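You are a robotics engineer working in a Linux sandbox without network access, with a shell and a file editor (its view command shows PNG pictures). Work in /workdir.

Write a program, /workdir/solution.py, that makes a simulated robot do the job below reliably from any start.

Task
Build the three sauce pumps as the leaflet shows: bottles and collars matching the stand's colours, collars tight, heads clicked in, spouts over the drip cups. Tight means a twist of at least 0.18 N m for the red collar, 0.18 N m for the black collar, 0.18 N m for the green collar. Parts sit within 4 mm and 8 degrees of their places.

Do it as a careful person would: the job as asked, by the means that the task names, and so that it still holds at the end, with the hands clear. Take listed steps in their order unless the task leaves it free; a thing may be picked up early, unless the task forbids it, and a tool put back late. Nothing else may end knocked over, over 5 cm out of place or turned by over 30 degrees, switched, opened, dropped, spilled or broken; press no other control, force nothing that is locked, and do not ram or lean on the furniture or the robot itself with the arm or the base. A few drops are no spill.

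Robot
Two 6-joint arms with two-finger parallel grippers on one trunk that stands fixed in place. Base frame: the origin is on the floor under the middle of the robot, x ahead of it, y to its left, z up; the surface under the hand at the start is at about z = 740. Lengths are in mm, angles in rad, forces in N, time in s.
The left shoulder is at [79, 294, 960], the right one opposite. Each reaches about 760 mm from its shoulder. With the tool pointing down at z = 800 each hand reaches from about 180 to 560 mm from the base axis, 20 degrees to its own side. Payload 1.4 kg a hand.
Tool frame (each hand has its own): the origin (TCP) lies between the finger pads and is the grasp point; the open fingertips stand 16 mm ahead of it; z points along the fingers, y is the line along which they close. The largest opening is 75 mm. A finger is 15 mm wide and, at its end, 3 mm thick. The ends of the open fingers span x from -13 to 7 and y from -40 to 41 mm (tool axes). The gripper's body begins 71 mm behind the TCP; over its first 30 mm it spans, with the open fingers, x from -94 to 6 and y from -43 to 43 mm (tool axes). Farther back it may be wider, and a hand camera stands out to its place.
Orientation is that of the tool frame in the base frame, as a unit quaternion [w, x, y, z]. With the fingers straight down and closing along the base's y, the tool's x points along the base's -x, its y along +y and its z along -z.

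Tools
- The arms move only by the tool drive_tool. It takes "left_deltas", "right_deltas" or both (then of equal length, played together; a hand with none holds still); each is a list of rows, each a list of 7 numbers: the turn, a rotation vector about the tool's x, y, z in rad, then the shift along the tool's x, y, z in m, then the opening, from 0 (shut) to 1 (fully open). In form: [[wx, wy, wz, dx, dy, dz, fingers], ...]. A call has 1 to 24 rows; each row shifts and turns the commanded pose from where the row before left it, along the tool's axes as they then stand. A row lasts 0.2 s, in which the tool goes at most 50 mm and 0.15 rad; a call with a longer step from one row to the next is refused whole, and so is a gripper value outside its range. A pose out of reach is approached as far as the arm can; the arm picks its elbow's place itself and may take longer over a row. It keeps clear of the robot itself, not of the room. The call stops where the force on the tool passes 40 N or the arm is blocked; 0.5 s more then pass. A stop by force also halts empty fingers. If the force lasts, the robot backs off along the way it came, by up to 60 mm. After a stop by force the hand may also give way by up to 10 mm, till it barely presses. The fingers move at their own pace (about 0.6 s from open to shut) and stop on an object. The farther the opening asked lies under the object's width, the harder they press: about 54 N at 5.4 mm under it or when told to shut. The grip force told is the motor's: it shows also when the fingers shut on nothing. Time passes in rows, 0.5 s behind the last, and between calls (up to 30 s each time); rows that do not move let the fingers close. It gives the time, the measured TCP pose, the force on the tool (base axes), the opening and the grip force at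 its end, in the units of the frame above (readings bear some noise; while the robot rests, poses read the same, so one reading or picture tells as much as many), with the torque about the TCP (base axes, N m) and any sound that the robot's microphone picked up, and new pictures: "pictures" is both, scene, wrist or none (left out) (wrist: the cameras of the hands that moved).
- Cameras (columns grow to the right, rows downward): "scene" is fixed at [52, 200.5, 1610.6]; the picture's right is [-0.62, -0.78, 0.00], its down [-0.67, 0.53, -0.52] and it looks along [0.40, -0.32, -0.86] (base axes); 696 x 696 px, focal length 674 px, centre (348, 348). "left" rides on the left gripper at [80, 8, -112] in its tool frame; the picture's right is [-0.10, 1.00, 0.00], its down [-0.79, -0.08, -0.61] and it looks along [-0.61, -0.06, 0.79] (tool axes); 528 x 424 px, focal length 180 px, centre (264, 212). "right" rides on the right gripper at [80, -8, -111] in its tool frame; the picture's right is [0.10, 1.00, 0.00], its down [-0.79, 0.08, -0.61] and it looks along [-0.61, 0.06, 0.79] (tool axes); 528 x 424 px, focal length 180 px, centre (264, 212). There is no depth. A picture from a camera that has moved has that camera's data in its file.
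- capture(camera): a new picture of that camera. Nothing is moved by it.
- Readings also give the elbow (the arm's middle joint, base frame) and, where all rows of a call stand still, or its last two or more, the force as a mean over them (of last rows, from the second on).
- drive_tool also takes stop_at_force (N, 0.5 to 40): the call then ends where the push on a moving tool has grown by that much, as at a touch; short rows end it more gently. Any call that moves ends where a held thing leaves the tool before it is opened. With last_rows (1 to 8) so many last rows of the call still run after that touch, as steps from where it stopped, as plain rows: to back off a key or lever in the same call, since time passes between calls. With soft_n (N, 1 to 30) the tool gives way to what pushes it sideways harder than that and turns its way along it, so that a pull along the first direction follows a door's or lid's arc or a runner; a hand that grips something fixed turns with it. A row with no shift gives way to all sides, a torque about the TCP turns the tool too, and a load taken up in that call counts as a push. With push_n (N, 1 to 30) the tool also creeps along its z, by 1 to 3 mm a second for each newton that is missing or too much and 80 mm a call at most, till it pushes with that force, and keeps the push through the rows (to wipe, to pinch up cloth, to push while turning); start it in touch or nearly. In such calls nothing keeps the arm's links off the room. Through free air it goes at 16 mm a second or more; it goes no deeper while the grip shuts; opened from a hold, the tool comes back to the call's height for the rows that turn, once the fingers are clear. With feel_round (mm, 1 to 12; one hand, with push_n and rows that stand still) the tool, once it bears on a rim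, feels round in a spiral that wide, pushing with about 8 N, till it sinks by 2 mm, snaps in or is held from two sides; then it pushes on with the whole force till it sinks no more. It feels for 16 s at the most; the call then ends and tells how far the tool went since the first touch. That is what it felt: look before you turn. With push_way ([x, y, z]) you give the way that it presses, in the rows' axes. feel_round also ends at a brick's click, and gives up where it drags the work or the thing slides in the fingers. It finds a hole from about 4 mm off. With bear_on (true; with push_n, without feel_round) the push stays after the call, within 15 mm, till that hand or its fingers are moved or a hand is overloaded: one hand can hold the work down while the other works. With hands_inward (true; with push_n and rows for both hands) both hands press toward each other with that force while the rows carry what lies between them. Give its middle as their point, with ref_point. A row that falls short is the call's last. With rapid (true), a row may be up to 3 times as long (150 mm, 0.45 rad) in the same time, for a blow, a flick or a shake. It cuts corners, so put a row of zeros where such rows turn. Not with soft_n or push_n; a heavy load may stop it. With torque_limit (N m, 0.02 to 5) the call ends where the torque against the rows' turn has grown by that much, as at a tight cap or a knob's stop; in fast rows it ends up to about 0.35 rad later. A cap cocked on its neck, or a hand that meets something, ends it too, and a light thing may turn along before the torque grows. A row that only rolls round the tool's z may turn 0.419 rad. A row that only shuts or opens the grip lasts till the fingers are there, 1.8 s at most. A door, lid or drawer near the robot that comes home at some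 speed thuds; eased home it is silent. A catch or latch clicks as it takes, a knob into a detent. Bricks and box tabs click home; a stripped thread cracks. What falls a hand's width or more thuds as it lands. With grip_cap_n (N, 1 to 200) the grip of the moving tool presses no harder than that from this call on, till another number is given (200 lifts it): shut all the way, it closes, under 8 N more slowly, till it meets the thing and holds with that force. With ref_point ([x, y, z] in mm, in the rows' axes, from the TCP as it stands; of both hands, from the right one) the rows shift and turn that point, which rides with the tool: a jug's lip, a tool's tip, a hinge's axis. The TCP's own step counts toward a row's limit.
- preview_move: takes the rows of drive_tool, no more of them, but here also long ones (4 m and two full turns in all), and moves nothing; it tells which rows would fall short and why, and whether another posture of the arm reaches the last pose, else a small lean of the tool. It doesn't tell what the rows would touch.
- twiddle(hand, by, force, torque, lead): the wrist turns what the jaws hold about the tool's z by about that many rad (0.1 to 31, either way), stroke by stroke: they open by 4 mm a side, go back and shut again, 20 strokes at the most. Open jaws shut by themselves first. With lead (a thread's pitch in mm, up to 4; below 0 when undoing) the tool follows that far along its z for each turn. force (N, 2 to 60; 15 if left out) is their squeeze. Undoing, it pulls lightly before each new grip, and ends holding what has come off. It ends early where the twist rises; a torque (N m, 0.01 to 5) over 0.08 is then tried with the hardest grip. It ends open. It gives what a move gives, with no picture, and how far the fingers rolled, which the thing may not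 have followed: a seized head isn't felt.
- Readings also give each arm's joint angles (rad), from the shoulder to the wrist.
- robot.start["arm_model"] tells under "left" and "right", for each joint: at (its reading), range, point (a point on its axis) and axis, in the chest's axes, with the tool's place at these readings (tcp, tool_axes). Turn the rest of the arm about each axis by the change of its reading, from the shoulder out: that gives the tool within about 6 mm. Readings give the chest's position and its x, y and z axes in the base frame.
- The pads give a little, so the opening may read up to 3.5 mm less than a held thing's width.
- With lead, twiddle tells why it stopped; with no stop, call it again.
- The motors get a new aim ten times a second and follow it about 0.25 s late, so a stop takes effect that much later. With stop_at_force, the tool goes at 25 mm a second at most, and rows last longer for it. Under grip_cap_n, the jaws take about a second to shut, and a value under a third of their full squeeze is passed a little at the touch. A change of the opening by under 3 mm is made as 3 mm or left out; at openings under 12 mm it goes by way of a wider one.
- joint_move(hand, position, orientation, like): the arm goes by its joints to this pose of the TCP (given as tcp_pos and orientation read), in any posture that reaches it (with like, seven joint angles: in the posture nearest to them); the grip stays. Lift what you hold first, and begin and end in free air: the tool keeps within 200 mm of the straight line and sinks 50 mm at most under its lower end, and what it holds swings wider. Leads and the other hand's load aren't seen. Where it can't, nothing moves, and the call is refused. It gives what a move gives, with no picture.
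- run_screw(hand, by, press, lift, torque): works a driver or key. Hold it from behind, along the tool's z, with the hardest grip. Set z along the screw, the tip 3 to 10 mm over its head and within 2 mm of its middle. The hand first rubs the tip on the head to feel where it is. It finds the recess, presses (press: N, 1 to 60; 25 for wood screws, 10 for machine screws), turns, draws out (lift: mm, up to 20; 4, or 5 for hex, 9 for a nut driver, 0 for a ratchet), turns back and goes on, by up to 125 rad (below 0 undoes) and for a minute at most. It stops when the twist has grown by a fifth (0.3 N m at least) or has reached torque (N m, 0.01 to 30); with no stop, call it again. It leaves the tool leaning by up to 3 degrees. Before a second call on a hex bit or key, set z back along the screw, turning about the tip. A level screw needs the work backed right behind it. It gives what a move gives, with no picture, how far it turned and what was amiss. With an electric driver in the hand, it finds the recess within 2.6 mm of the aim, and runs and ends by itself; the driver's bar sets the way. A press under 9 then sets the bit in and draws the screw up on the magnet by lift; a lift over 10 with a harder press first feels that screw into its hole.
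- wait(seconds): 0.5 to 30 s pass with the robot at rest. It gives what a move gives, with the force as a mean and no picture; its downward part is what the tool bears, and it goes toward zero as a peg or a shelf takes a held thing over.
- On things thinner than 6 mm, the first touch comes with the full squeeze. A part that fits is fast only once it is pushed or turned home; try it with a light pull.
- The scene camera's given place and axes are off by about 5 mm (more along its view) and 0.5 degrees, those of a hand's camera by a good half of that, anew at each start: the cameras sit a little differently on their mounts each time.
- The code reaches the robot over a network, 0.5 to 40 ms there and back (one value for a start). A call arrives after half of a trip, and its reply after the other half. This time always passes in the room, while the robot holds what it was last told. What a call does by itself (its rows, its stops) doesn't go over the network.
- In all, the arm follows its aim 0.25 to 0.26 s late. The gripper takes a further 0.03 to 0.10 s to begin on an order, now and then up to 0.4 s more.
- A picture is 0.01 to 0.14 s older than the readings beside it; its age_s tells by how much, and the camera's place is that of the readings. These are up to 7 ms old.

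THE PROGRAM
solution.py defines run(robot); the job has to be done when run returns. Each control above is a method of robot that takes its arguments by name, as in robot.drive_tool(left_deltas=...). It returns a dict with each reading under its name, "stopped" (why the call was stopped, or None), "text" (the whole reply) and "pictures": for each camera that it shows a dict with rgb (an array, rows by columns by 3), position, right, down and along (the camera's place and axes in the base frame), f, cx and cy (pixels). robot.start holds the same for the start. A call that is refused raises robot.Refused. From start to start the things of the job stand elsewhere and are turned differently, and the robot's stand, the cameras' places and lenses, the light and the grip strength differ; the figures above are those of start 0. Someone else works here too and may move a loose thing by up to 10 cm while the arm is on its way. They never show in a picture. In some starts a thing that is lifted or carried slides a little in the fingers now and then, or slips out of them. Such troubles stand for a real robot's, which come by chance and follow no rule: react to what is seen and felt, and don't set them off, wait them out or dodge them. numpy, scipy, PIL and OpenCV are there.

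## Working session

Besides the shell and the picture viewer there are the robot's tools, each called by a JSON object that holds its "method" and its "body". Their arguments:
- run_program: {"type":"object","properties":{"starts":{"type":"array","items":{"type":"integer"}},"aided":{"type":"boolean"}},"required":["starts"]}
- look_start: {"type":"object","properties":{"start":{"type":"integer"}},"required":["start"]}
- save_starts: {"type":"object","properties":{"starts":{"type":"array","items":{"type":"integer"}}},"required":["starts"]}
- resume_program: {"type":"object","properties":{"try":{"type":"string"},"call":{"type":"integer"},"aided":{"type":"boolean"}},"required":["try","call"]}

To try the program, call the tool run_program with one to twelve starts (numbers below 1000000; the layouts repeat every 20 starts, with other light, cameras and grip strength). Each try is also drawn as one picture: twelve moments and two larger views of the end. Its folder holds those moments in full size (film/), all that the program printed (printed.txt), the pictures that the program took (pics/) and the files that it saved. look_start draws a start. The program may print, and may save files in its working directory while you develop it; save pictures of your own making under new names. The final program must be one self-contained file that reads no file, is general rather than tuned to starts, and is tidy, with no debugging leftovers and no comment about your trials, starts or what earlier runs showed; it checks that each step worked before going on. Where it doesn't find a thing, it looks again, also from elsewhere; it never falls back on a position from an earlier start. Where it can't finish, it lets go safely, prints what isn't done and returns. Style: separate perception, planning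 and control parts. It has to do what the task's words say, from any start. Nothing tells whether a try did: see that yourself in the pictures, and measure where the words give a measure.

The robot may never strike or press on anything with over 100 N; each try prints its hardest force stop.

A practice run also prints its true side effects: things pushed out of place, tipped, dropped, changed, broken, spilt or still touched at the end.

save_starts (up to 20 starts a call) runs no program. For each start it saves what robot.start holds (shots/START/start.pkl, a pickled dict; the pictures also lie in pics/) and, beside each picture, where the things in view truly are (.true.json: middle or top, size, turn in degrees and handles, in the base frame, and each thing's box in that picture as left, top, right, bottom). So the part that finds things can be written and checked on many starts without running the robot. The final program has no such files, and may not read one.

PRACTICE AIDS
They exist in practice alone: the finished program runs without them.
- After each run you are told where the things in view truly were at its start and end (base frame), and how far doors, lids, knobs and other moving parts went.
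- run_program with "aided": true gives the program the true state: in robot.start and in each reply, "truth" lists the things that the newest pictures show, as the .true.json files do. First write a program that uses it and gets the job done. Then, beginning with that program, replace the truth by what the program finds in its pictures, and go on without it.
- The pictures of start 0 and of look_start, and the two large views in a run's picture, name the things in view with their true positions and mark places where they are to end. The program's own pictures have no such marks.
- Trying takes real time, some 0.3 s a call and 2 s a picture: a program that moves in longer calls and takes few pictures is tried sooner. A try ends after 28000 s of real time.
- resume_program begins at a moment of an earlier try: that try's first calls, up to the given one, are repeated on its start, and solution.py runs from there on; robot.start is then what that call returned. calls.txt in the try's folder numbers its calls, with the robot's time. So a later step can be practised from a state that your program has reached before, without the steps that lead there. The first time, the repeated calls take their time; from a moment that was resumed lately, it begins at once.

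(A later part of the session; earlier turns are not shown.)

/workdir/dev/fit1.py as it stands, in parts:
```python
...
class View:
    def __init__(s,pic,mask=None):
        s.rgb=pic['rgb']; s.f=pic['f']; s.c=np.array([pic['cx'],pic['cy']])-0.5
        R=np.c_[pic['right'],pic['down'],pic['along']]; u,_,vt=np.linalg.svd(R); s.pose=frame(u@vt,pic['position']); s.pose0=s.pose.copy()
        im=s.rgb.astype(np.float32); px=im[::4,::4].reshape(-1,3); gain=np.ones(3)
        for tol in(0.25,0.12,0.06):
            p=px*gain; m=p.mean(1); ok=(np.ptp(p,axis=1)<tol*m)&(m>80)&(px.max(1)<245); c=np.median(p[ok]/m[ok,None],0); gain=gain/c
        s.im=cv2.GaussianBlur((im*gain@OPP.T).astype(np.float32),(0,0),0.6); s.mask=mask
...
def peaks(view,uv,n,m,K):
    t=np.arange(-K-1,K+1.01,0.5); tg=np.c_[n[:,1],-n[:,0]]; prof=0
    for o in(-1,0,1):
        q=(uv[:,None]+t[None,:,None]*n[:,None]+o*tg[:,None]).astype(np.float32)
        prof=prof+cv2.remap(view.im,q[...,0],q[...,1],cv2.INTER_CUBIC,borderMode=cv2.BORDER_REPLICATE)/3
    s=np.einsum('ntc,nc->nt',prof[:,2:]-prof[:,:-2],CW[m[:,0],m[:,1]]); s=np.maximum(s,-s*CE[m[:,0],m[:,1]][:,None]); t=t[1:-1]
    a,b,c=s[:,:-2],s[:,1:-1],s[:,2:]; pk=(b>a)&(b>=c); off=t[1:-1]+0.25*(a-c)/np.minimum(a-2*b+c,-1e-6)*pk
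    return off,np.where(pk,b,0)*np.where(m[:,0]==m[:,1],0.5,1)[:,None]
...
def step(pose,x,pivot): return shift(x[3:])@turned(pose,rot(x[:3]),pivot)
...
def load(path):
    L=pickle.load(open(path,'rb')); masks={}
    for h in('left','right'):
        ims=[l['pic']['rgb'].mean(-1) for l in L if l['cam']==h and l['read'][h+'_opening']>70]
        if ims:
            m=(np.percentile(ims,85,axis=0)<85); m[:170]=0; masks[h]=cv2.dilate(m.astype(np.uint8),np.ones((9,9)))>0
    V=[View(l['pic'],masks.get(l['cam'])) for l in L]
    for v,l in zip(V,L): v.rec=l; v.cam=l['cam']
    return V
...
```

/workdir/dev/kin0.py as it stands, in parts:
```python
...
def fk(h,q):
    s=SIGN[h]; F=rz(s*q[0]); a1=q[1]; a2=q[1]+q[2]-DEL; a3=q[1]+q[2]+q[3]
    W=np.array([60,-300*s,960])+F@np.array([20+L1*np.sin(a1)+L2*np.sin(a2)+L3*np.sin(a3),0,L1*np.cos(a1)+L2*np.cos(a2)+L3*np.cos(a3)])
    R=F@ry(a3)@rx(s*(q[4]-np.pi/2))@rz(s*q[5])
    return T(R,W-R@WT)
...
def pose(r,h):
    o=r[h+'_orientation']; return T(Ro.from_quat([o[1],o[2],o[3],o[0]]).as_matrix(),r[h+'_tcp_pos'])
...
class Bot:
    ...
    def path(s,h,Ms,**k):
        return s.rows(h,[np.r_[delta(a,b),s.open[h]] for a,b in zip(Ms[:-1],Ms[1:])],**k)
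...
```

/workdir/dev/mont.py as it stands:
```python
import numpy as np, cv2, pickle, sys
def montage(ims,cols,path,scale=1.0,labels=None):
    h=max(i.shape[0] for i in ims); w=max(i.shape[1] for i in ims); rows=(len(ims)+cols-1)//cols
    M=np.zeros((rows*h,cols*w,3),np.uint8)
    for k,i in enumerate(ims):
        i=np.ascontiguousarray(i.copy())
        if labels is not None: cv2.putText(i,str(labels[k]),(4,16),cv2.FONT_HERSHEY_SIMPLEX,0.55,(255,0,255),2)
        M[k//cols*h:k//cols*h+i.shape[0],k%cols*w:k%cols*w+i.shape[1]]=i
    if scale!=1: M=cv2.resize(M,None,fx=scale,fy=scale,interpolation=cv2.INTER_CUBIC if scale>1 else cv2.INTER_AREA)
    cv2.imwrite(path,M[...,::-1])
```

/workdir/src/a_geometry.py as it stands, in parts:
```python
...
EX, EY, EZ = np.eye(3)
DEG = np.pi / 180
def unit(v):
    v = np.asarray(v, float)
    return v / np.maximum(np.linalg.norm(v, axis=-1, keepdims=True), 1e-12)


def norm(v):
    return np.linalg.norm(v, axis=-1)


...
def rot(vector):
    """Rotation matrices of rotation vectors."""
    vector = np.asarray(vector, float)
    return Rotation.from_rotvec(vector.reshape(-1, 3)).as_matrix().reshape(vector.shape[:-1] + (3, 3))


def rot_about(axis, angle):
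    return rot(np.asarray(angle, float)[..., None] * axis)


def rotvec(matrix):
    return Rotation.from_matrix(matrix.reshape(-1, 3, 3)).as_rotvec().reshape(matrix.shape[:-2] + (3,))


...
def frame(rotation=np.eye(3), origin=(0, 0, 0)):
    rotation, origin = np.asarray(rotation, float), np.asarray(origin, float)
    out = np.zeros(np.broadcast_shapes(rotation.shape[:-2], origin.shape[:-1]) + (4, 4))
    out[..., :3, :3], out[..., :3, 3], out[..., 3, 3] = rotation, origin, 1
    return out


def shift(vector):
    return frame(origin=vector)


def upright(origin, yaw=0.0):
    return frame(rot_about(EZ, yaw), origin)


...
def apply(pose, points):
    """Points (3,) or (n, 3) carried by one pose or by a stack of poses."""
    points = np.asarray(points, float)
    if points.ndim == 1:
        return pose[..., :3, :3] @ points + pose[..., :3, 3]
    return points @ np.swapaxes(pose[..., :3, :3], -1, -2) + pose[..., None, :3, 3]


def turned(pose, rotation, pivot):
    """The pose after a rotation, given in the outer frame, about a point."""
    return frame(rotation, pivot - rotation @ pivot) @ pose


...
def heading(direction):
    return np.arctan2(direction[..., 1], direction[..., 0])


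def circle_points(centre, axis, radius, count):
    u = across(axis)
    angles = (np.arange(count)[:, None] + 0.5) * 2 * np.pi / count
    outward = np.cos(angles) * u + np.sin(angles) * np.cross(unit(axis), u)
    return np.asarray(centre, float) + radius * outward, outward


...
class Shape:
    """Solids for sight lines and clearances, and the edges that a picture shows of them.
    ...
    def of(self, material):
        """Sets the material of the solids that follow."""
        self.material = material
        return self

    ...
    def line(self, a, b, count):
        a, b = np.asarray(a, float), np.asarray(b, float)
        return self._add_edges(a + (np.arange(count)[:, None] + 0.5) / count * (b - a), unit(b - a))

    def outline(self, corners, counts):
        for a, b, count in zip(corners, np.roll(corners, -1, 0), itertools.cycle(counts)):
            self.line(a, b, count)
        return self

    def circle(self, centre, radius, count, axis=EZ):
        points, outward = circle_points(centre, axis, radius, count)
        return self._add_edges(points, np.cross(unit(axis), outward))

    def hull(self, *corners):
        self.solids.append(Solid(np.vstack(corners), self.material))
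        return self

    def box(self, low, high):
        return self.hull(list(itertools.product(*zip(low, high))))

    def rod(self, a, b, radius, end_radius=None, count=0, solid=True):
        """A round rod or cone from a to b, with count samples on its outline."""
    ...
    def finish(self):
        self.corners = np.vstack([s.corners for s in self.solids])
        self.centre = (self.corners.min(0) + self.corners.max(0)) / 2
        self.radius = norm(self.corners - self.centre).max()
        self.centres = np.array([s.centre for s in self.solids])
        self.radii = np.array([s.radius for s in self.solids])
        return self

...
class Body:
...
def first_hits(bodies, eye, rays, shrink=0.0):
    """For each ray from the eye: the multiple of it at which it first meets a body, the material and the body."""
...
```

```bash
cd /workdir; cat > src/b_models.py <<'E'
from a_geometry import *

# ======================================================================================================================
# Models. All poses from here on are in the board's frame: its origin is the middle of the board's top.
# ======================================================================================================================

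GREY, BROWN, RED, GREEN, BLACK, YELLOW, WHITE, COIL, PAPER, UNKNOWN = range(10)
COLOURS = {"red": RED, "black": BLACK, "green": GREEN}

BOARD_IN_BASE_Z, TABLE_Z, BOARD_HALF = 750.0, -10.0, np.array([159.2, 359.2])
PLATE_Z, POCKET_X, POCKET_TOP, RING_X = 7.5, 55.3, 43.8, -11.0
STATION_Y = {"red": 80.0, "black": 0.0, "green": -80.0}
HOLDER_YS, PEG_X, SOCKET_X, RACK_X, RACK_TOP = (-200.0, -255.0, -310.0), 35.4, -39.6, 125.0, 99.5

CUP_HEIGHT, CUP_RADIUS = 20.0, 22.3
BOTTLE_HALF, BOTTLE_HEIGHT, NECK_RADIUS = 27.4, 104.0, 16.2
TUBE_HEIGHT, TUBE_RADIUS, FLANGE_Z, FLANGE_TOP = 119.5, 10.2, 92.6, 94.7
COLLAR_HEIGHT, COLLAR_RADIUS = 16.0, 20.7
SPRING_HEIGHT, SPRING_RADIUS = 36.0, 7.0
STEM_HEIGHT, STEM_RADIUS, HEAD_HEIGHT, KNOB_RADIUS = 27.0, 4.6, 44.5, 14.0
SPOUT_ROOT, SPOUT_BEND, SPOUT_END = np.array([[0, 0, 38.0], [66, 0, 36.4], [67, 0, 23.4]])
SPOUT_RADIUS = 4.1

LEAFLET_HALF, LEAFLET_LENGTH, LEAFLET_LEAN = 200.0, 285.0, 25 * DEG
MAX_OPENING, FINGERTIP = 75.0, 16.0


def rectangle(x0, x1, y0, y1, z):
    return np.array([[x0, y0, z], [x1, y0, z], [x1, y1, z], [x0, y1, z]], float)


def on_axis(z):
    return np.array([0.0, 0.0, z])


def board_shape():
    (x, y), shape = BOARD_HALF, Shape(BROWN)
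    shape.box((-x, -y, TABLE_Z + 2.9), (x, y, 0))
    shape.outline(rectangle(-x, x, -y, y, -1), (28, 60)).outline(rectangle(-x, x, -y, y, TABLE_Z + 2.9), (28, 60))
    return shape.finish()


def stand_shape():
    plate = rectangle(-55.2, 94.7, -124.6, 124.6, PLATE_Z)
    shape = Shape(BROWN).hull(plate * (1, 1, 0), plate - 0.1 * EZ)
    shape.of(GREY).hull(plate - 0.2 * EZ, plate).outline(plate, (22, 36))
    for colour, y in STATION_Y.items():
        outer, inner = (rectangle(POCKET_X - h, POCKET_X + h, y - h, y + h, POCKET_TOP) for h in (31.8, 30.0))
        shape.of(GREY).outline(outer, (8,)).circle((RING_X, y, PLATE_Z + 3), 22, 14)
        for k in range(4):
            top = np.vstack([outer[[k - 1, k]], inner[[k - 1, k]]])
            shape.hull(top, top * (1, 1, 0)).line(outer[k], (*outer[k, :2], PLATE_Z), 5)
        label = rectangle(-51.7, -37.7, y - 29.7, y + 29.7, PLATE_Z + 0.05)
        shape.of(COLOURS[colour]).hull(label, label - 0.2 * EZ).outline(label, (4, 12))
    return shape.finish()


def holders_shape():
    """The pegs and sockets in which springs and heads may stand."""
    shape = Shape(BROWN)
    for y in HOLDER_YS:
        peg, socket = np.array([[PEG_X, y, 0], [SOCKET_X, y, 0]])
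        shape.of(BROWN).rod(peg, peg + 12.3 * EZ, 4.3, count=2).circle(peg + 12.3 * EZ, 4.3, 6)
        shape.rod(socket, socket + 25.2 * EZ, 9.2, count=4).circle(socket + 25.2 * EZ, 9.2, 10).circle(socket, 9.2, 8)
        shape.of(BLACK).rod(socket + 24 * EZ, socket + 25.25 * EZ, 5).circle(socket + 25.2 * EZ, 5, 10)
    return shape.finish()


def rack_shape():
    shape, y = Shape(BROWN), HOLDER_YS[1]
    outer = rectangle(RACK_X - 19.8, RACK_X + 19.8, y - 84.3, y + 84.3, RACK_TOP)
    inner = rectangle(RACK_X - 19.8, RACK_X + 19.8, y - 80.3, y + 80.3, RACK_TOP - 3)
    shape.hull(outer, outer - 3 * EZ).outline(outer, (7, 22)).outline(inner, (7, 22))
    for side in (slice(0, 2), slice(2, 4)):
        top = np.vstack([outer[side], inner[side]])
        shape.hull(top, top * (1, 1, 0))
        for corner in top:
            shape.line(corner, corner * (1, 1, 0), 12)
    for y in HOLDER_YS:
        hole = np.array([RACK_X - 0.5, y, RACK_TOP])
        shape.of(GREY).rod(hole - EZ, hole + 0.05 * EZ, 10.9).circle(hole, 10.9, 12)
    return shape.finish()


def leaflet_face(u, v):
    """Points of the leaflet's face in its own frame; u runs from -1 to 1 to the right, v from 0 to 1 upward."""
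    u, v = np.broadcast_arrays(np.asarray(u, float), np.asarray(v, float))
    length = v * LEAFLET_LENGTH
    return np.stack([length * np.sin(LEAFLET_LEAN), -u * LEAFLET_HALF, length * np.cos(LEAFLET_LEAN)], -1)


def leaflet_shape():
    face = leaflet_face([-1, 1, 1, -1], [0, 0, 1, 1])
    return Shape(PAPER).hull(face, face + EX).outline(face, (30, 24)).finish()


def with_bore(shape, height, radius, count, material=BLACK):
    return shape.circle(on_axis(height), radius, count).of(material).rod(on_axis(height - 1), on_axis(height + 0.05),
                                                                          radius).finish()


def cup_shape():
    shape = Shape(YELLOW).rod(on_axis(0), on_axis(CUP_HEIGHT), 17.3, CUP_RADIUS, 5)
    return shape.circle(on_axis(CUP_HEIGHT), CUP_RADIUS, 36).circle(on_axis(0), 17.3, 28).finish()


def bottle_shape(material):
    def section(z):
        return [(a * (BOTTLE_HALF - 2.4 * k), b * (BOTTLE_HALF - 2.4 * (1 - k)), z)
                for a, b, k in itertools.product((1, -1), (1, -1), (0, 1))]

    shape, flat = Shape(material), BOTTLE_HALF - 4
    shape.hull(section(0), section(80), circle_points(on_axis(87), EZ, NECK_RADIUS, 8)[0])
    for a, b in itertools.product((flat, -flat), repeat=2):
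        shape.rod((a, b, 4), (a, b, 77), 4, count=12, solid=False)
    for z, side in itertools.product((0, 80), (BOTTLE_HALF, -BOTTLE_HALF)):
        shape.line((-flat, side, z), (flat, side, z), 8).line((side, -flat, z), (side, flat, z), 8)
    shape.rod(on_axis(87), on_axis(BOTTLE_HEIGHT), NECK_RADIUS, count=5).circle(on_axis(BOTTLE_HEIGHT), NECK_RADIUS, 24)
    return with_bore(shape, BOTTLE_HEIGHT, 10.75, 20)


def tube_shape():
    shape = Shape(WHITE).rod(on_axis(0), on_axis(58), 4, count=14).circle(on_axis(0), 4, 8)
    shape.rod(on_axis(58), on_axis(67), 4, TUBE_RADIUS, 3).rod(on_axis(67), on_axis(FLANGE_Z), TUBE_RADIUS, count=8)
    shape.rod(on_axis(FLANGE_Z), on_axis(FLANGE_TOP), 16)
    shape.circle(on_axis(FLANGE_Z), 16, 20).circle(on_axis(FLANGE_TOP), 16, 20)
    shape.rod(on_axis(FLANGE_TOP), on_axis(TUBE_HEIGHT), TUBE_RADIUS, count=7)
    return with_bore(shape.circle(on_axis(TUBE_HEIGHT), TUBE_RADIUS, 20), TUBE_HEIGHT, 7.4, 14, GREY)


def collar_shape(material):
    shape = Shape(material).rod(on_axis(0), on_axis(COLLAR_HEIGHT), COLLAR_RADIUS, count=4)
    shape.circle(on_axis(COLLAR_HEIGHT), COLLAR_RADIUS, 36).circle(on_axis(0), COLLAR_RADIUS, 28)
    return with_bore(shape, COLLAR_HEIGHT, 10.8, 16, BROWN if material == BLACK else BLACK)


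def spring_shape():
    shape = Shape(COIL).rod(on_axis(0), on_axis(SPRING_HEIGHT), SPRING_RADIUS, count=10)
    return shape.circle(on_axis(0), SPRING_RADIUS, 10).circle(on_axis(SPRING_HEIGHT), SPRING_RADIUS, 10).finish()


def head_shape():
    shape = Shape(WHITE).rod(on_axis(0), on_axis(STEM_HEIGHT), STEM_RADIUS, count=8).circle(on_axis(0), STEM_RADIUS, 8)
    shape.rod(on_axis(STEM_HEIGHT), on_axis(HEAD_HEIGHT), KNOB_RADIUS, count=5)
    shape.circle(on_axis(STEM_HEIGHT), KNOB_RADIUS, 24).circle(on_axis(HEAD_HEIGHT), KNOB_RADIUS - 0.7, 24)
    out, down = SPOUT_BEND - SPOUT_ROOT, SPOUT_END - SPOUT_BEND
    shape.rod(SPOUT_ROOT, SPOUT_BEND + 2 * EX, SPOUT_RADIUS).rod(SPOUT_BEND, SPOUT_END, SPOUT_RADIUS)
    shape.rod(SPOUT_ROOT + 0.25 * out, SPOUT_ROOT + 0.93 * out, SPOUT_RADIUS, count=14, solid=False)
    shape.rod(SPOUT_BEND + 0.3 * down, SPOUT_END, SPOUT_RADIUS, count=3, solid=False)
    return shape.circle(SPOUT_END, SPOUT_RADIUS, 8, down).finish()


# Cuts through a finger from its tip back: z, its front and rear x, and its inner and outer face beyond the half opening.
FINGER_CUTS = np.array([[16.0, 5.5, -4.0, 0.0, 1.5],
                        [0.0, 5.5, -14.0, 0.0, 4.5],
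                        [-35.0, 5.5, -50.0, 0.8, 14.0],
                        [-53.0, 5.5, -84.0, 1.5, 22.0],
                        [-76.0, 6.0, -94.0, 1.5, 23.0]])


def finger_shape(side, cuts=FINGER_CUTS):
    """One finger of the shut hand, in the tool's frame."""
    shape = Shape(BLACK)
    rings = [np.array([(front, side * outer, z), (front, side * inner, z), (rear, side * inner, z),
                       (rear, side * outer, z)]) for z, front, rear, inner, outer in cuts]
    for k, count in enumerate((8, 16, 8)):
        shape.hull(rings[k], rings[k + 1]).line(rings[k][0], rings[k + 1][0], count)
        shape.line(rings[k][2], rings[k + 1][2], count)
    return shape.line(rings[0][2], rings[0][3], 2).of(UNKNOWN).hull(rings[3], rings[4]).finish()


def palm_shape(side):
    shape = Shape(UNKNOWN).box((-94, -44, -90), (7, 44, -66)).box((-94, -15, -112), (-70, 15, -90))
    shape.rod((-44, 0, -90), (-44, 0, -196), 30)
    return shape.finish()


def camera_shape(side):
    shape = Shape(UNKNOWN).rod((-16, 0, -122), (80, 8 * side, -122), 7)
    return shape.box((70, 9 * side - 14, -138), (106, 9 * side + 14, -104)).finish()
E
cat > src/c_kinematics.py <<'E'
from b_models import *

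# ======================================================================================================================
# Kinematics, and the difference between an arm's readings and where it truly is
# ======================================================================================================================

JOINT_LOW = np.array([-2.583, -1.536, 0.035, -1.536, 0.035, -2.059])
JOINT_HIGH = np.array([3.019, 2.059, 3.054, 1.536, 3.107, 2.059])
UPPER_ARM, FOREARM, WRIST_LINK, ELBOW_SET, SHOULDER_SET = 264.0, 252.25, 74.0, np.arctan2(60, 245), 20.0
WRIST_IN_TOOL = np.array([-44.0, 0.0, -166.29])


def step_pose(pose, step, pivot):
    """The pose after a small turn step[:3] about the pivot and a shift step[3:]."""
    return shift(step[3:]) @ turned(pose, rot(step[:3]), pivot)


def pose_step(a, b):
    """The turn about a's origin and the shift that take pose a to pose b."""
    turn = rotvec(b[..., :3, :3] @ np.swapaxes(a[..., :3, :3], -1, -2))
    return np.concatenate([turn, b[..., :3, 3] - a[..., :3, 3]], -1)


class Chain:
    """One arm as its readings describe it, in the robot's base frame. side is 1 for left and -1 for right."""

    def __init__(self, side):
        self.side, self.root = side, np.array([60.0, 300.0 * side, 960.0])

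    def joints_at(self, q):
        """Shoulder, elbow, the wrist's first joint and its middle, and the axes of the link between the last two."""
        pitch = np.cumsum(q[..., 1:4], -1) - (0, ELBOW_SET, 0)
        lengths = np.array([UPPER_ARM, FOREARM, WRIST_LINK])
        out, up = (np.concatenate([np.zeros_like(pitch[..., :1]), np.cumsum(lengths * f(pitch), -1)], -1)
                   for f in (np.sin, np.cos))
        plane = rot_about(EZ, -self.side * q[..., 0])
        points = self.root + (SHOULDER_SET + out[..., None]) * plane[..., None, :, 0] + up[..., None] * EZ
        return points, plane @ rot_about(EY, pitch[..., 2])

    def forward(self, q):
        points, link = self.joints_at(q)
        axes = link @ rot_about(EX, -self.side * (q[..., 4] - np.pi / 2)) @ rot_about(EZ, -self.side * q[..., 5])
        return frame(axes, points[..., 3, :] - axes @ WRIST_IN_TOOL)

    def inverse(self, pose):
        """Joint angles for tool poses, and how far the arm is from being stretched out."""
        wrist = apply(pose, WRIST_IN_TOOL) - self.root
        azimuth = heading(wrist)
        axes = rot_about(EZ, -azimuth) @ pose[..., :3, :3]
        pitch = np.arctan2(axes[..., 0, 2], axes[..., 2, 2]) % (2 * np.pi)
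        out = norm(wrist[..., :2]) - SHOULDER_SET - WRIST_LINK * np.sin(pitch)
        up = wrist[..., 2] - WRIST_LINK * np.cos(pitch)
        bend = np.arccos(np.clip((out ** 2 + up ** 2 - UPPER_ARM ** 2 - FOREARM ** 2) / (2 * UPPER_ARM * FOREARM), -1, 1))
        shoulder = np.arctan2(out, up) - np.arctan2(FOREARM * np.sin(bend), UPPER_ARM + FOREARM * np.cos(bend))
        q = np.stack([-self.side * azimuth, shoulder, bend + ELBOW_SET, pitch - shoulder - bend - ELBOW_SET,
                      np.pi / 2 + self.side * np.arcsin(np.clip(axes[..., 1, 2], -1, 1)),
                      -self.side * np.arctan2(axes[..., 1, 0], axes[..., 1, 1])], -1)
        return q, UPPER_ARM + FOREARM - np.hypot(out, up)

    @staticmethod
    def loads(q):
        """The arm's own weight as it bears on each joint, roughly in N m."""
        pitch = np.cumsum(q[..., 1:4], -1) - (0, ELBOW_SET, 0)
        hand = 1.3 * np.sin(pitch[..., 2]) * (0.4 + 0.6 * np.sin(q[..., 4]))
        elbow = hand + 4.5 * np.sin(pitch[..., 1])
        shoulder = elbow + 8.0 * np.sin(pitch[..., 0])
        return np.stack([0 * hand, shoulder, elbow, hand, 0.7 * np.cos(pitch[..., 2]) * np.cos(q[..., 4]), 0 * hand], -1)


class Calibration:
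    """Learns from located pictures where an arm's tool truly is on the board for given readings.

    Its numbers: the robot's pose (6), joint offsets (6), joint give per load (6) and an offset of the tool (6).
    """

    SPREAD = np.r_[[0.015] * 3, [20.0] * 3, [0.05] * 6, [0.002] * 6, [0.004] * 3, [1.5] * 3]
    SCATTER = np.r_[[0.003] * 3, [0.8] * 3]

    def __init__(self, chain, base_pose):
        self.chain, self.base_guess = chain, base_pose
        self.numbers, self.covariance = np.zeros(len(self.SPREAD)), np.diag(self.SPREAD ** 2)
        self.readings, self.poses, self.weights = [], [], []

    def _base(self, numbers):
        return step_pose(self.base_guess, numbers[:6], apply(self.base_guess, self.chain.root))

    def _true_joints(self, q, numbers):
        return q + numbers[6:12] + numbers[12:18] * self.chain.loads(q)

    def tool(self, q, numbers=None):
        numbers = self.numbers if numbers is None else numbers
        offset = frame(rot(numbers[18:21]), numbers[21:])
        return self._base(numbers) @ self.chain.forward(self._true_joints(q, numbers)) @ offset

    def links(self, q):
        """Shoulder, elbow, the wrist's first joint, its middle and the end of its motor."""
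        points, link = self.chain.joints_at(self._true_joints(q, self.numbers))
        points = np.concatenate([points, points[..., 3:, :] - 70 * link[..., None, :, 0]], -2)
        base = self._base(self.numbers)
        return points @ base[:3, :3].T + base[:3, 3]

    def solve(self, pose):
        """The readings for tool poses, and the room that they leave to the arm's limits (below 0: out of reach)."""
        offset = frame(rot(self.numbers[18:21]), self.numbers[21:])
        true, stretch = self.chain.inverse(inverse(self._base(self.numbers)) @ pose @ inverse(offset))
        q = 2 * true - self._true_joints(true, self.numbers)
        q = q + true - self._true_joints(q, self.numbers)
        room = np.min([np.minimum(a - JOINT_LOW, JOINT_HIGH - a).min(-1) for a in (q, true)], 0)
        bend = np.minimum(q[..., 2], true[..., 2]) - ELBOW_SET
        return q, np.minimum(np.minimum(room, bend - 0.12), stretch / 15)

    def _jacobian(self, q):
        now = self.tool(q)
        steps = np.diag(self.SPREAD * 1e-3)
        return np.stack([pose_step(now, self.tool(q, self.numbers + s)) / s.sum() for s in steps], -1)

    def doubt(self, q):
        """Covariance of the tool's pose at these readings."""
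        jacobian = self._jacobian(q)
        return jacobian @ self.covariance @ jacobian.T + np.diag(self.SCATTER ** 2)

    def learn(self, q, pose, information):
        """Takes in a tool pose that was seen at readings q."""
        self.readings.append(q)
        self.poses.append(pose)
        self.weights.append(np.linalg.inv(np.linalg.inv(information) + np.diag(self.SCATTER ** 2)))
        q, poses, weights = np.array(self.readings), np.array(self.poses), np.array(self.weights)
        for _ in range(3 if len(q) < 6 else 1):
            miss, jacobian = pose_step(self.tool(q), poses), self._jacobian(q)
            trust = 1 / (1 + np.einsum("ni,nij,nj->n", miss, weights, miss) / 40) if len(q) > 5 else np.ones(len(q))
            weighted = np.swapaxes(jacobian, 1, 2) @ weights * trust[:, None, None]
            self.covariance = np.linalg.inv((weighted @ jacobian).sum(0) + np.diag(self.SPREAD ** -2))
            self.numbers = self.numbers + self.covariance @ (np.einsum("nki,ni->k", weighted, miss)
                                                             - self.numbers / self.SPREAD ** 2)
E
cat > /tmp/t.py <<'E'
import sys; sys.path[:0]=['/workdir/src','/workdir/dev']
from c_kinematics import *
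import kin0,time
rng=np.random.default_rng(0)
for h,s in(('left',1),('right',-1)):
    c=Chain(s); q=np.array([.3,.3,1.5,1.2,1.5,.3])+rng.normal(0,.2,(1000,6))
    print(np.abs(c.forward(q[0])-kin0.fk(h,q[0])).max(), np.abs(c.inverse(c.forward(q))[0]-q).max())
    C=Calibration(c,shift((-490,190,-750))); C.numbers=C.SPREAD*rng.normal(size=24)
    t=time.time(); print(np.abs(C.solve(C.tool(q))[0]-q).max(),time.time()-t)
    t=time.time(); C.doubt(q[0]); print(time.time()-t)
t=time.time()
for f in(board_shape,stand_shape,holders_shape,rack_shape,leaflet_shape,cup_shape,tube_shape,spring_shape,head_shape): s=f(); print(f.__name__,len(s.solids),len(s.edges))
print(time.time()-t)
E
python /tmp/t.py
```

```text
3.3306690738754696e-16 1.5543122344752192e-15
2.378376549483363e-06 0.0018219947814941406
0.0040781497955322266
5.684341886080802e-14 1.9984014443252818e-15
2.0380039084944013e-06 0.0017139911651611328
0.003667593002319336
board_shape 1 352
stand_shape 17 410
holders_shape 9 120
rack_shape 6 248
leaflet_shape 1 108
cup_shape 1 69
tube_shape 6 114
spring_shape 1 30
head_shape 4 94
0.01836872100830078
```

```bash
cd /workdir; cat > src/d_vision.py <<'E'
from c_kinematics import *

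# ======================================================================================================================
# Perception: pictures, and fitting models to their edges
# ======================================================================================================================

OPPONENTS = np.array([[1 / 3, 1 / 3, 1 / 3], [1, -1, 0], [0.5, 0.5, -1]], np.float32)
PALETTE = np.array([(150, 150, 150), (125, 92, 70), (190, 40, 35), (70, 145, 55), (45, 43, 42), (185, 150, 40),
                    (205, 205, 198), (150, 150, 150), (205, 203, 192), (0, 0, 0)]) @ OPPONENTS.T


def contrast_tables():
    """For each pair of materials: the change of colour to look for, and how much the opposite change counts."""
    count = len(PALETTE)
    change, opposite = np.zeros((count, count, 3)), np.zeros((count, count))
    for a, b in itertools.product(range(UNKNOWN), repeat=2):
        d = PALETTE[a] - PALETTE[b]
        if norm(d[1:]) > 15:
            brightness = 0.0 if {a, b} & {GREY, COIL} else 0.5 if BLACK in (a, b) else 0.15
            change[a, b] = unit(d * (brightness, 1, 1))
        elif abs(d[0]) > 30:
            change[a, b, 0], opposite[a, b] = 0.6 * np.sign(d[0]), 0.5 * (abs(d[0]) < 80)
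        else:
            change[a, b, 0], opposite[a, b] = 0.4, 1
    return change, opposite


EDGE_CHANGE, EDGE_OPPOSITE = contrast_tables()


def white_balance(rgb):
    pixels, gain = rgb[::4, ::4].reshape(-1, 3).astype(np.float32), np.ones(3)
    for tolerance in (0.25, 0.12, 0.06):
        balanced = pixels * gain
        level = balanced.mean(1)
        grey = (np.ptp(balanced, axis=1) < tolerance * level) & (level > 80) & (pixels.max(1) < 245)
        if grey.sum() > 50:
            gain = gain / np.median(balanced[grey] / level[grey, None], 0)
    return gain.astype(np.float32)


def picture_pose(picture):
    """Where a picture says that its camera is, in the robot's base frame."""
    u, _, vt = np.linalg.svd(np.c_[picture["right"], picture["down"], picture["along"]])
    return frame(u @ vt, picture["position"])


class View:
    """A picture, its camera's pose, and the parts of the robot that may stand in it."""

    def __init__(self, picture, pose, riders=(), others=()):
        self.rgb, self.pose = np.asarray(picture["rgb"], np.uint8), pose
        self.focal, self.centre = picture["f"], np.array([picture["cx"], picture["cy"]]) - 0.5
        self.size = np.array(self.rgb.shape[1::-1])
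        self.gain = white_balance(self.rgb)
        self.riders, self.others = list(riders), list(others)

    @property
    def eye(self):
        return self.pose[:3, 3]

    @property
    def robot(self):
        """riders are given in the camera's frame and go with it; others stand in the room."""
        return [Body(b.shape, self.pose @ b.pose) for b in self.riders] + self.others

    def balanced(self):
        return self.rgb * self.gain

    def project(self, points, pose=None):
        local = apply(inverse(self.pose if pose is None else pose), points)
        return local[..., :2] / np.maximum(local[..., 2:], 1e-3) * self.focal + self.centre, local[..., 2]

    def rays(self, pixels):
        return np.c_[(pixels - self.centre) / self.focal, np.ones(len(pixels))] @ self.pose[:3, :3].T

    def inside(self, pixels, depth, border=3):
        return (depth > 15) & ((pixels > border) & (pixels < self.size - 1 - border)).all(-1)

    def colours(self, pixels):
        """Brightness, red against green and yellow against blue at a table of places."""
        low = np.clip(pixels.min((0, 1)).astype(int) - 3, 0, self.size - 2)
        high = np.clip(pixels.max((0, 1)).astype(int) + 5, low + 2, self.size)
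        patch = cv2.transform(self.rgb[low[1]:high[1], low[0]:high[0]].astype(np.float32), OPPONENTS * self.gain)
        return sample(cv2.GaussianBlur(patch, (0, 0), 0.6), pixels - low, cv2.INTER_CUBIC)

    def covered(self, bodies, grow=0):
        """Mask of the pixels in which these bodies stand."""
        mask = np.zeros(self.rgb.shape[:2], np.uint8)
        for body in bodies:
            for solid in body.shape.solids:
                local = in_front(apply(inverse(self.pose) @ body.pose, solid.corners))
                if len(local) > 2:
                    pixels = np.clip(local[:, :2] / local[:, 2:] * self.focal + self.centre, -1e4, 1e4)
                    cv2.fillConvexPoly(mask, cv2.convexHull(np.round(pixels * 4).astype(np.int32)), 1, shift=2)
        return cv2.dilate(mask, np.ones((2 * grow + 1,) * 2, np.uint8)) > 0


def in_front(corners, near=10.0):
    """The corners of a convex solid in a camera's frame, cut off just before the lens."""
    front, back = corners[corners[:, 2] >= near], corners[corners[:, 2] < near]
    a, b = front[:, None], back[None]
    return np.vstack([front, (a + (b - a) * (a[..., 2:] - near) / (a[..., 2:] - b[..., 2:])).reshape(-1, 3)])


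def sample(image, pixels, how=cv2.INTER_LINEAR):
    """The image's values at a table of places."""
    return cv2.remap(image, pixels.astype(np.float32), None, how, borderMode=cv2.BORDER_REPLICATE)


def edge_points(body, eye):
    """Points on a body's edges and outlines, their directions, and which of them exist from this eye."""
    edges = body.shape.edges
    points, directions = apply(body.pose, edges[:, :3]), edges[:, 3:6] @ body.pose[:3, :3].T
    rod = edges[:, 6] > 0
    found = [(points[~rod], directions[~rod], np.ones((~rod).sum(), bool))]
    middle, axis, radius, slope = points[rod], directions[rod], edges[rod, 6:7], edges[rod, 7:8]
    height = np.sum((eye - middle) * axis, -1, keepdims=True)
    toward = eye - middle - height * axis
    cosine = np.clip((radius + slope * height) / np.maximum(norm(toward)[:, None], 1e-6), -1, 1)
    for side in (1, -1):
        outward = cosine * unit(toward) + side * np.sqrt(1 - cosine ** 2) * np.cross(axis, unit(toward))
        found.append((middle + radius * outward, unit(axis + slope * outward), np.abs(cosine[:, 0]) < 0.97))
    return [np.concatenate(column) for column in zip(*found)]


class Edges:
    """The edge samples of some bodies that a view should show, with the materials on either side of them."""

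    def __init__(self, view, bodies, scene):
        points, directions, exists = map(np.concatenate, zip(*[edge_points(b, view.eye) for b in bodies]))
        pixels, depth = view.project(points)
        index = np.flatnonzero(exists & view.inside(pixels, depth))
        points, pixels, depth = points[index], pixels[index], depth[index]
        tangents = unit(view.project(points + 0.5 * directions[index])[0] - pixels)
        normals = tangents[:, ::-1] * (-1, 1)
        aside = normals * np.maximum(0.8, 0.6 * view.focal / depth)[:, None]
        hit, material, _ = first_hits(list(scene) + view.robot, view.eye,
                                      view.rays(np.vstack([pixels, pixels + aside, pixels - aside])),
                                      np.repeat([0.5, 0, 0], len(pixels)))
        sides = material.reshape(3, -1)[1:].T
        seen = (hit[:len(pixels)] > depth - 1) & (sides != UNKNOWN).all(1)
        self.view, self.index, self.sides = view, index[seen], sides[seen]
        self.points, self.pixels, self.normals = points[seen], pixels[seen], normals[seen]
        self.telling = self.sides[:, 0] != self.sides[:, 1]

    def __len__(self):
        return len(self.points)

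    def search(self, reach):
        """Offsets along each normal at which the picture has an edge of the right kind, and its strength there."""
        steps = np.arange(-reach - 1, reach + 1.01, 0.5)
        if not len(self):
            return np.zeros((2, 0, len(steps) - 4))
        lines = self.pixels[:, None] + steps[:, None] * self.normals[:, None]
        tangents = (self.normals[:, ::-1] * (1, -1))[:, None]
        profile = self.view.colours(np.vstack([lines - tangents, lines, lines + tangents]))
        profile = profile.reshape(3, len(self), len(steps), 3).mean(0)
        rise = np.einsum("ntc,nc->nt", profile[:, 2:] - profile[:, :-2], EDGE_CHANGE[tuple(self.sides.T)])
        rise = np.maximum(rise, -rise * EDGE_OPPOSITE[tuple(self.sides.T)][:, None])
        before, here, after = rise[:, :-2], rise[:, 1:-1], rise[:, 2:]
        peak = (here > before) & (here >= after) & (here > 0)
        offsets = steps[2:-2] + 0.25 * peak * (before - after) / np.minimum(before - 2 * here + after, -1e-6)
        return offsets, here * peak * np.where(self.telling, 1, 0.5)[:, None]

    def jacobian(self, pivot):
        """How far each sample goes along its normal for a small turn about the pivot and a shift of its body."""
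        local = apply(inverse(self.view.pose), self.points)
        slope = np.c_[self.normals, -np.sum(self.normals * local[:, :2], -1) / local[:, 2]]
        slope = slope * self.view.focal / local[:, 2:] @ self.view.pose[:3, :3].T
        return np.c_[np.cross(self.points - pivot, slope), slope]


def match(offsets, strengths, expected, width):
    """For each sample: the way to the best edge near where it is expected, and how well that agrees (0 to 1)."""
    agreement = strengths ** 2 / (strengths ** 2 + 25) * np.exp(-0.5 * ((offsets - expected[:, None]) / width) ** 2)
    best = (np.arange(len(offsets)), (agreement * np.sqrt(strengths)).argmax(1))
    return offsets[best] - expected, agreement[best]


@dataclass
class Fit:
    pose: np.ndarray
    information: np.ndarray
    count: int = 0
    support: float = 0.0


def fit_pose(pose, pivot_in_pose, covariance, measure, widths):
    """Moves a pose from its guess till edges agree. measure(pose, pivot) gives pairs of Edges and their Jacobian."""
    guess, prior = pose, np.linalg.inv(covariance)
    fit = Fit(pose, np.zeros((6, 6)))
    for width in widths:
        pivot = apply(pose, pivot_in_pose)
        pairs = [(edges, jacobian) for edges, jacobian in measure(pose, pivot) if len(edges)]
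        if not pairs:
            break
        offsets, strengths = map(np.concatenate, zip(*[edges.search(np.ceil(2.5 * width)) for edges, _ in pairs]))
        jacobian, telling = np.vstack([j for _, j in pairs]), np.concatenate([edges.telling for edges, _ in pairs])
        drift, step = pose_step(guess @ shift(pivot_in_pose), pose @ shift(pivot_in_pose)), np.zeros(6)
        for _ in range(6):
            miss, agreement = match(offsets, strengths, jacobian @ step, width)
            weights = agreement * (telling | (width < 2.5)) / width ** 2
            information = jacobian.T @ (jacobian * weights[:, None])
            step = step + np.linalg.solve(information + prior, jacobian.T @ (weights * miss) - prior @ (drift + step))
        pose = step_pose(pose, step, pivot)
        fit = Fit(pose, information, int(telling.sum()), agreement[telling].sum() / max(telling.sum(), 1))
    return fit


def spread(turn, way):
    return np.diag(np.repeat([turn, way], 3) ** 2.0)


def fit_camera(view, landmarks, scene, covariance, widths, pivot=np.zeros(3)):
    """Corrects a view's pose by the edges of things whose places are known."""
    def measure(pose, about):
        view.pose = pose
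        edges = Edges(view, landmarks, scene)
        return [(edges, -edges.jacobian(about))]

    fit = fit_pose(view.pose, pivot, covariance, measure, widths)
    view.pose = fit.pose
    return fit


def fit_body(views, body, scene, covariance, widths):
    """The pose near the body's at which its edges agree best with the views; scene holds the other bodies."""
    def measure(pose, about):
        trial = Body(body.shape, pose)
        found = [Edges(view, [trial], list(scene) + [trial]) for view in views]
        return [(edges, edges.jacobian(about)) for edges in found]

    return fit_pose(body.pose, body.shape.centre, covariance, measure, widths)


def brownness(view):
    """Per pixel, from -1 to 1: whether it has the board's colour; 0 where the robot stands."""
    red, green, blue = cv2.split(cv2.GaussianBlur(view.balanced(), (0, 0), 1.0) + 3)
    warm, yellow = np.log(red / green), np.log(green / blue)
    brown = (warm > 0.14) & (warm < 0.55) & (yellow > 0.1) & (yellow < 0.55)
    return np.where(view.covered(view.robot, 2), 0, np.where(brown, 1, -1)).astype(np.float32)


def board_probes():
    """Points on and around the board, and whether they are brown (1) or not (-1)."""
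    x, y = np.meshgrid(np.arange(-210.0, 211, 20), np.arange(-410.0, 411, 20))
    on_board = (np.abs(x) < BOARD_HALF[0]) & (np.abs(y) < BOARD_HALF[1])
    on_stand = (x > -55) & (x < 95) & (np.abs(y) < 125)
    points = np.stack([x, y, np.where(on_stand, PLATE_Z, 0)], -1).reshape(-1, 3)
    return points, np.where(on_board & ~on_stand, 1.0, -1.0).ravel()


def board_agreement(view, brown, poses):
    """For each of these camera poses: how well the brown in the picture lies where the board would."""
    points, sign = board_probes()
    pixels, depth = view.project(points, poses)
    value = sample(brown, pixels) * view.inside(pixels, depth, 0)
    return np.where(sign > 0, np.where(value < 0, 0.6 * value, value), -np.maximum(value, 0)).sum(-1)


def search_camera(view, covariance, pivot=np.zeros(3)):
    """Brings a view's pose near to the truth when its guess may be far off."""
    random = np.random.default_rng(0)
    brown = cv2.GaussianBlur(brownness(view), (0, 0), 1.5)
    anchor, prior = view.pose @ shift(pivot), np.linalg.inv(covariance)
    mean, scatter = np.zeros(6), covariance
    for _ in range(7):
        steps = np.vstack([mean, random.multivariate_normal(mean, scatter, 250)])
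        poses = frame(rot(steps[:, :3]) @ anchor[:3, :3], anchor[:3, 3] + steps[:, 3:]) @ shift(-pivot)
        score = board_agreement(view, brown, poses) - 1.5 * np.einsum("ni,ij,nj->n", steps, prior, steps)
        best = np.argsort(-score)[:20]
        mean, scatter = steps[best].mean(0), 1.3 * np.cov(steps[best].T) + 0.002 * covariance
    view.pose = poses[best[0]]


def find_board(view):
    """The robot's base frame as seen from the board, from a view whose pose is given in the base frame."""
    brown = cv2.GaussianBlur(brownness(view), (0, 0), 3)
    best = np.array([480.0, -100.0, 0.0])
    for reach, count in (((240, 360, 0.6), (13, 19, 7)), ((40, 40, 0.15), (9, 9, 7)), ((10, 10, 0.04), (7, 7, 7))):
        grid = np.stack(np.meshgrid(*[np.linspace(-r, r, n) for r, n in zip(reach, count)]), -1).reshape(-1, 3) + best
        bases = inverse(upright(np.c_[grid[:, :2], np.full(len(grid), BOARD_IN_BASE_Z)], grid[:, 2]))
        score = np.concatenate([board_agreement(view, brown, part @ view.pose) for part in np.array_split(bases, 8)])
        best, base = grid[score.argmax()], bases[score.argmax()]
    return base
E
cat > dev/dv.py <<'E'
"dev helpers"
import sys; sys.path[:0]=['/workdir/src','/workdir/dev']
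import pickle,time,json,glob,os
from d_vision import *
from mont import montage
np.set_printoptions(precision=2,suppress=True,linewidth=200)
OFFS=pickle.load(open('/workdir/dev/g3.pkl','rb'))[1]
def board0(s): return np.array([490+OFFS[s%20][0],-190+OFFS[s%20][1],750.])
def start(s): return pickle.load(open(f'/workdir/shots/{s}/start.pkl','rb'))
def crop(view,sc,box,gamma=1):
    x0,y0,x1,y1=box if box is not None else (0,0,*view.size)
    M=np.array([[sc,0,(0.5-x0)*sc-0.5],[0,sc,(0.5-y0)*sc-0.5]],float)
    im=view.rgb if gamma==1 else (255*(view.rgb/255.)**gamma).astype(np.uint8)
    return cv2.warpAffine(im,M,(int((x1-x0)*sc),int((y1-y0)*sc)),flags=cv2.INTER_CUBIC),M
def draw(view,bodies,scene,sc=2,box=None,col=(0,255,255),gamma=1,r=16):
    im,M=crop(view,sc,box,gamma)
    if bodies:
        e=Edges(view,bodies,scene)
        for p,t in zip(e.pixels@M[:,:2].T+M[:,2],e.telling): cv2.circle(im,tuple((p*16).round().astype(int)),r,col if t else (255,0,255),-1,cv2.LINE_AA,4)
    return im
def around(view,p,half):
    uv,z=view.project(np.asarray(p,float)); return (uv[0]-half,uv[1]-half,uv[0]+half,uv[1]+half)
def truth(s):
    th={}
    for c in ['scene','left','right']:
        for t in json.load(open(f'/workdir/shots/{s%20}/pics/000_{c}.true.json'))['things']: th[(t['name'],tuple(t['centre']))]=t
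    return [dict(t,centre=np.array(t['centre'])-board0(s)) for t in th.values()]
def read_pose(r,h):
    o=r[h+'_orientation']; return frame(Rotation.from_quat([o[1],o[2],o[3],o[0]]).as_matrix(),r[h+'_tcp_pos'])
def read_joints(r,h): return np.delete(r[h+'_joint angles'],2)
SIDE={'left':1,'right':-1}
E
cat > /tmp/t.py <<'E'
from dv import *
FIX=[Body(f(),np.eye(4)) for f in(board_shape,stand_shape,holders_shape,rack_shape)]
for s in range(20):
    st=start(s); p=st['pictures']['scene']; v=View(p,picture_pose(p)); t=time.time()
    B=find_board(v); t1=time.time()-t; v.pose=B@v.pose
    f=fit_camera(v,FIX,FIX,spread(.03,15),(8,4,2,1,.7)); B2=v.pose@inverse(picture_pose(p))
    print(s,inverse(B)[:3,3]-board0(s),inverse(B2)[:3,3]-board0(s),rotvec(B2[:3,:3])/DEG,f.count,round(f.support,2),round(t1,2),round(time.time()-t-t1,2))
for h in SIDE:
    M=np.array([inverse(read_pose(start(s),h))@picture_pose(start(s)['pictures'][h]) for s in range(20)])
    print(M[:,:3,3].mean(0),M[:,:3,3].std(0),rotvec(M[:,:3,:3]).mean(0),rotvec(M[:,:3,:3]).std(0)/DEG,[round(start(s)['pictures'][h]['f']) for s in range(20)])
E
PYTHONPATH=dev python /tmp/t.py
```

```text
Traceback (most recent call last):
  File "/tmp/t.py", line 1, in <module>
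    from dv import *
  File "/workdir/dev/dv.py", line 4, in <module>
    from d_vision import *
  File "/workdir/src/d_vision.py", line 1, in <module>
    from c_kinematics import *
  File "/workdir/src/c_kinematics.py", line 1, in <module>
    from b_models import *
  File "/workdir/src/b_models.py", line 1, in <module>
    from a_geometry import *
  File "/workdir/src/a_geometry.py", line 9, in <module>
    import cv2
ModuleNotFoundError: No module named 'cv2'
```

```bash
cd /workdir; echo $PYTHONPATH; cp /tmp/t.py dev/t.py; python dev/t.py
```

```text
0 [-13.33  -6.67  -0.  ] [-9.18 -7.72 -1.12] [ 0.09 -0.41  0.4 ] 552 0.71 0.14 0.08
1 [-3.33  3.33 -0.  ] [-6.09 -0.16  6.05] [-0.34 -0.5   0.42] 502 0.62 0.13 0.07
2 [-6.67 -6.67 -0.  ] [-3.77  4.94 -4.7 ] [-0.25 -0.25 -0.02] 491 0.34 0.13 0.07
3 [  3.33 -10.    -0.  ] [ 1.65 -7.74 -3.51] [ 0.71 -0.19 -0.14] 542 0.8 0.13 0.07
4 [-6.67  3.33 -0.  ] [-6.32 -2.01 -7.16] [ 0.11 -0.69 -0.27] 489 0.48 0.14 0.07
5 [ 6.67  3.33 -0.  ] [ 8.49 -1.45  2.93] [-0.   -0.01 -0.3 ] 503 0.68 0.13 0.08
6 [  3.33 -30.     0.  ] [-1.83 -3.89 13.11] [0.02 0.05 0.09] 573 0.65 0.13 0.08
7 [-6.67  0.    0.  ] [-8.28  0.43  8.33] [ 0.01 -0.54 -0.22] 549 0.71 0.13 0.08
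8 [ -6.67 -13.33  -0.  ] [  1.42  -5.07 -12.34] [ 0.66 -0.2  -0.62] 513 0.61 0.13 0.08
9 [-0. 10. -0.] [-1.28  8.32 -1.95] [-0.24 -0.27 -0.68] 549 0.71 0.14 0.07
10 [ 0.   -3.33 -0.  ] [-2.99 -3.91  4.48] [ 0.16 -0.2   0.01] 480 0.47 0.13 0.08
11 [  6.67 -13.33   0.  ] [  3.73 -10.77   1.84] [0.37 0.13 0.02] 551 0.75 0.14 0.07
12 [-3.33 -6.67  0.  ] [-3.93 -4.07  4.27] [ 0.28 -0.58  0.36] 532 0.57 0.13 0.07
13 [-3.33  0.    0.  ] [-6.76  1.91  3.23] [-0.09 -0.63  0.02] 498 0.52 0.13 0.07
14 [ 3.33  0.   -0.  ] [2.69 3.47 4.57] [-0.03 -0.19  0.31] 516 0.66 0.13 0.08
15 [ -3.33 -16.67   0.  ] [ 0.51 -7.52 -5.76] [ 0.37 -0.05 -0.13] 513 0.57 0.14 0.08
16 [ 6.67  6.67 -0.  ] [ 6.71  7.48 -5.16] [-0.04  0.09 -0.45] 554 0.64 0.14 0.08
17 [ 0.   16.67 -0.  ] [ 0.93 15.83 -6.15] [-0.48 -0.23 -0.21] 491 0.76 0.14 0.07
18 [-10.    16.67   0.  ] [-7.76 20.78 -3.38] [-0.17 -0.24 -0.47] 489 0.4 0.13 0.07
19 [ -3.33 -20.    -0.  ] [ -1.79 -10.24  -7.79] [ 0.48 -0.27 -0.02] 533 0.67 0.14 0.07
[  79.89    7.98 -111.91] [0.6  0.48 0.21] [-0.5  -0.55  1.6 ] [0.05 0.05 0.05] [180, 180, 180, 180, 180, 180, 180, 180, 180, 180, 180, 180, 180, 180, 180, 180, 180, 180, 180, 180]
[  79.93   -7.84 -111.09] [0.44 0.46 0.21] [-0.53 -0.48  1.42] [0.05 0.05 0.05] [180, 180, 180, 180, 180, 180, 180, 180, 180, 180, 180, 180, 180, 180, 180, 180, 180, 180, 180, 180]
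```

```bash
cd /workdir; cat > dev/fingers.py <<'E'
from dv import *
cams=[]
def mk(pic,r,h):
    v=View(pic,None); v.w=r[h+'_opening']/2; v.nom=inverse(read_pose(r,h))@picture_pose(pic); return v
for s in range(1,20):
    st=start(s)
    for h in SIDE: cams.append(dict(h=h,s=s,views=[mk(st['pictures'][h],st,h)]))
for s in(0,20,40):
    L=pickle.load(open(f'runs/005_start{s}/log.pkl','rb'))
    for h in SIDE: cams.append(dict(h=h,s=s,views=[mk(l['pic'],l['read'],h) for l in L if l['cam']==h]))
NOM={h:frame(rot(np.mean([rotvec(c['views'][0].nom[:3,:3]) for c in cams if c['h']==h],0)),np.mean([c['views'][0].nom[:3,3] for c in cams if c['h']==h],0)) for h in SIDE}
print(NOM)
for c in cams: c['pose']=NOM[c['h']].copy()
cuts=FINGER_CUTS.copy()
def bodies(shapes,w): return [Body(sh,shift((0,sg*w,0))) for sh,sg in zip(shapes,(1,-1))]
keys=[(i,j) for i in range(4) for j in(3,4)]+[(0,0)]
P=Body(palm_shape(1),np.eye(4))
for sig in(6,4,3,2,1.5,1,1,.7,.7):
    sh=[finger_shape(sg,cuts) for sg in(1,-1)]; shk=[]
    for k in keys:
        c2=cuts.copy(); c2[k]+=.05; shk.append([finger_shape(sg,c2) for sg in(1,-1)])
    nk=len(keys); data=[]
    for c in cams:
        D=[]
        for v in c['views']:
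            v.pose=c['pose']; B=bodies(sh,v.w); e=Edges(v,B,B+[P]); off,st=e.search(np.ceil(2.5*sig)); J=e.jacobian(v.eye); k=e.telling
            Jg=np.stack([np.sum(J[:,3:]*(np.vstack([edge_points(b,v.eye)[0] for b in bodies(s2,v.w)])[e.index]-e.points),-1)/.05 for s2 in shk],1)
            D.append((Jg[k],-J[k],off[k],st[k]))
        data.append([np.concatenate(x) for x in zip(*D)]+[np.zeros(6),pose_step(NOM[c['h']],c['pose'])])
    xg=np.zeros(nk); Pi=np.linalg.inv(spread(.3*DEG,2.5))*8
    for it in range(6):
        Hs=np.eye(nk)*5; bs=np.zeros(nk); keep=[]; W=N=E=0
        for Jg,Jc,off,st,xc,dr in data:
            res,w=match(off,st,Jg@xg+Jc@xc,sig); W+=w.sum(); N+=len(w); E+=(w*res**2).sum(); w=w/sig**2
            A=np.linalg.inv(Jc.T@(Jc*w[:,None])+Pi); B=Jc.T@(Jg*w[:,None]); cc=Jc.T@(w*res)-Pi@(dr+xc)
            Hs+=Jg.T@(Jg*w[:,None])-B.T@A@B; bs+=Jg.T@(w*res)-B.T@A@cc; keep.append((A,B,cc))
        dg=np.linalg.solve(Hs,bs); xg+=dg
        for d,(A,B,cc) in zip(data,keep): d[4]=d[4]+A@(cc-B@dg)
    for c,d in zip(cams,data): c['pose']=step_pose(c['pose'],d[4],c['pose'][:3,3])
    for k,x in zip(keys,xg): cuts[k]+=x
    print(sig,W/N,np.sqrt(E/W))
print(cuts)
for h in SIDE:
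    X=np.array([pose_step(NOM[h],c['pose']) for c in cams if c['h']==h]); X[:,:3]/=DEG; X2=X[:,3:]@NOM[h][:3,:3]; print(h,X.mean(0),X.std(0),X2.std(0))
ims=[]
for c,k in((cams[-6],0),(cams[-6],2),(cams[-6],4),(cams[-1],0),(cams[-1],3),(cams[7],0)):
    v=c['views'][k]; v.pose=c['pose']; B=bodies(sh,v.w); ims.append(draw(v,B,B+[P],3,(150,175,370,305),gamma=.6))
montage(ims,3,'pics/m.png')
E
python dev/fingers.py
```

```text
{'left': array([[  -0.1 ,   -0.79,   -0.61,   79.94],
       [   1.  ,   -0.08,   -0.06,    8.02],
       [  -0.  ,   -0.61,    0.79, -111.91],
       [   0.  ,    0.  ,    0.  ,    1.  ]]), 'right': array([[   0.1 ,   -0.79,   -0.61,   79.93],
       [   1.  ,    0.08,    0.06,   -7.81],
       [   0.  ,   -0.61,    0.79, -111.09],
       [   0.  ,    0.  ,    0.  ,    1.  ]])}
6 0.8191106592836258 1.541368602191056
4 0.8125105383921141 1.076443496422114
3 0.8015767500258242 0.8680287331824913
2 0.7784205284405684 0.6872164790511359
1.5 0.7520357427496589 0.602137295019724
1 0.6988380258454429 0.491742333472232
1 0.6977236008827977 0.4900323836946835
0.7 0.6366670416186934 0.39452009929506976
0.7 0.6379859219206503 0.3924275375078491
[[ 18.53   5.5   -4.     0.49   2.97]
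 [  0.     5.5  -14.    -0.77   4.78]
 [-35.     5.5  -50.     2.24  17.68]
 [-53.     5.5  -84.     1.5   25.67]
 [-76.     6.   -94.     1.5   23.  ]]
left [ 0.03  0.03 -0.03  0.54  0.62  0.22] [0.1  0.05 0.04 2.54 1.5  1.42] [1.5  1.84 2.26]
right [-0.06 -0.01  0.02 -0.34  0.12  0.29] [0.06 0.06 0.04 2.46 0.99 2.68] [0.97 1.74 3.2 ]
```

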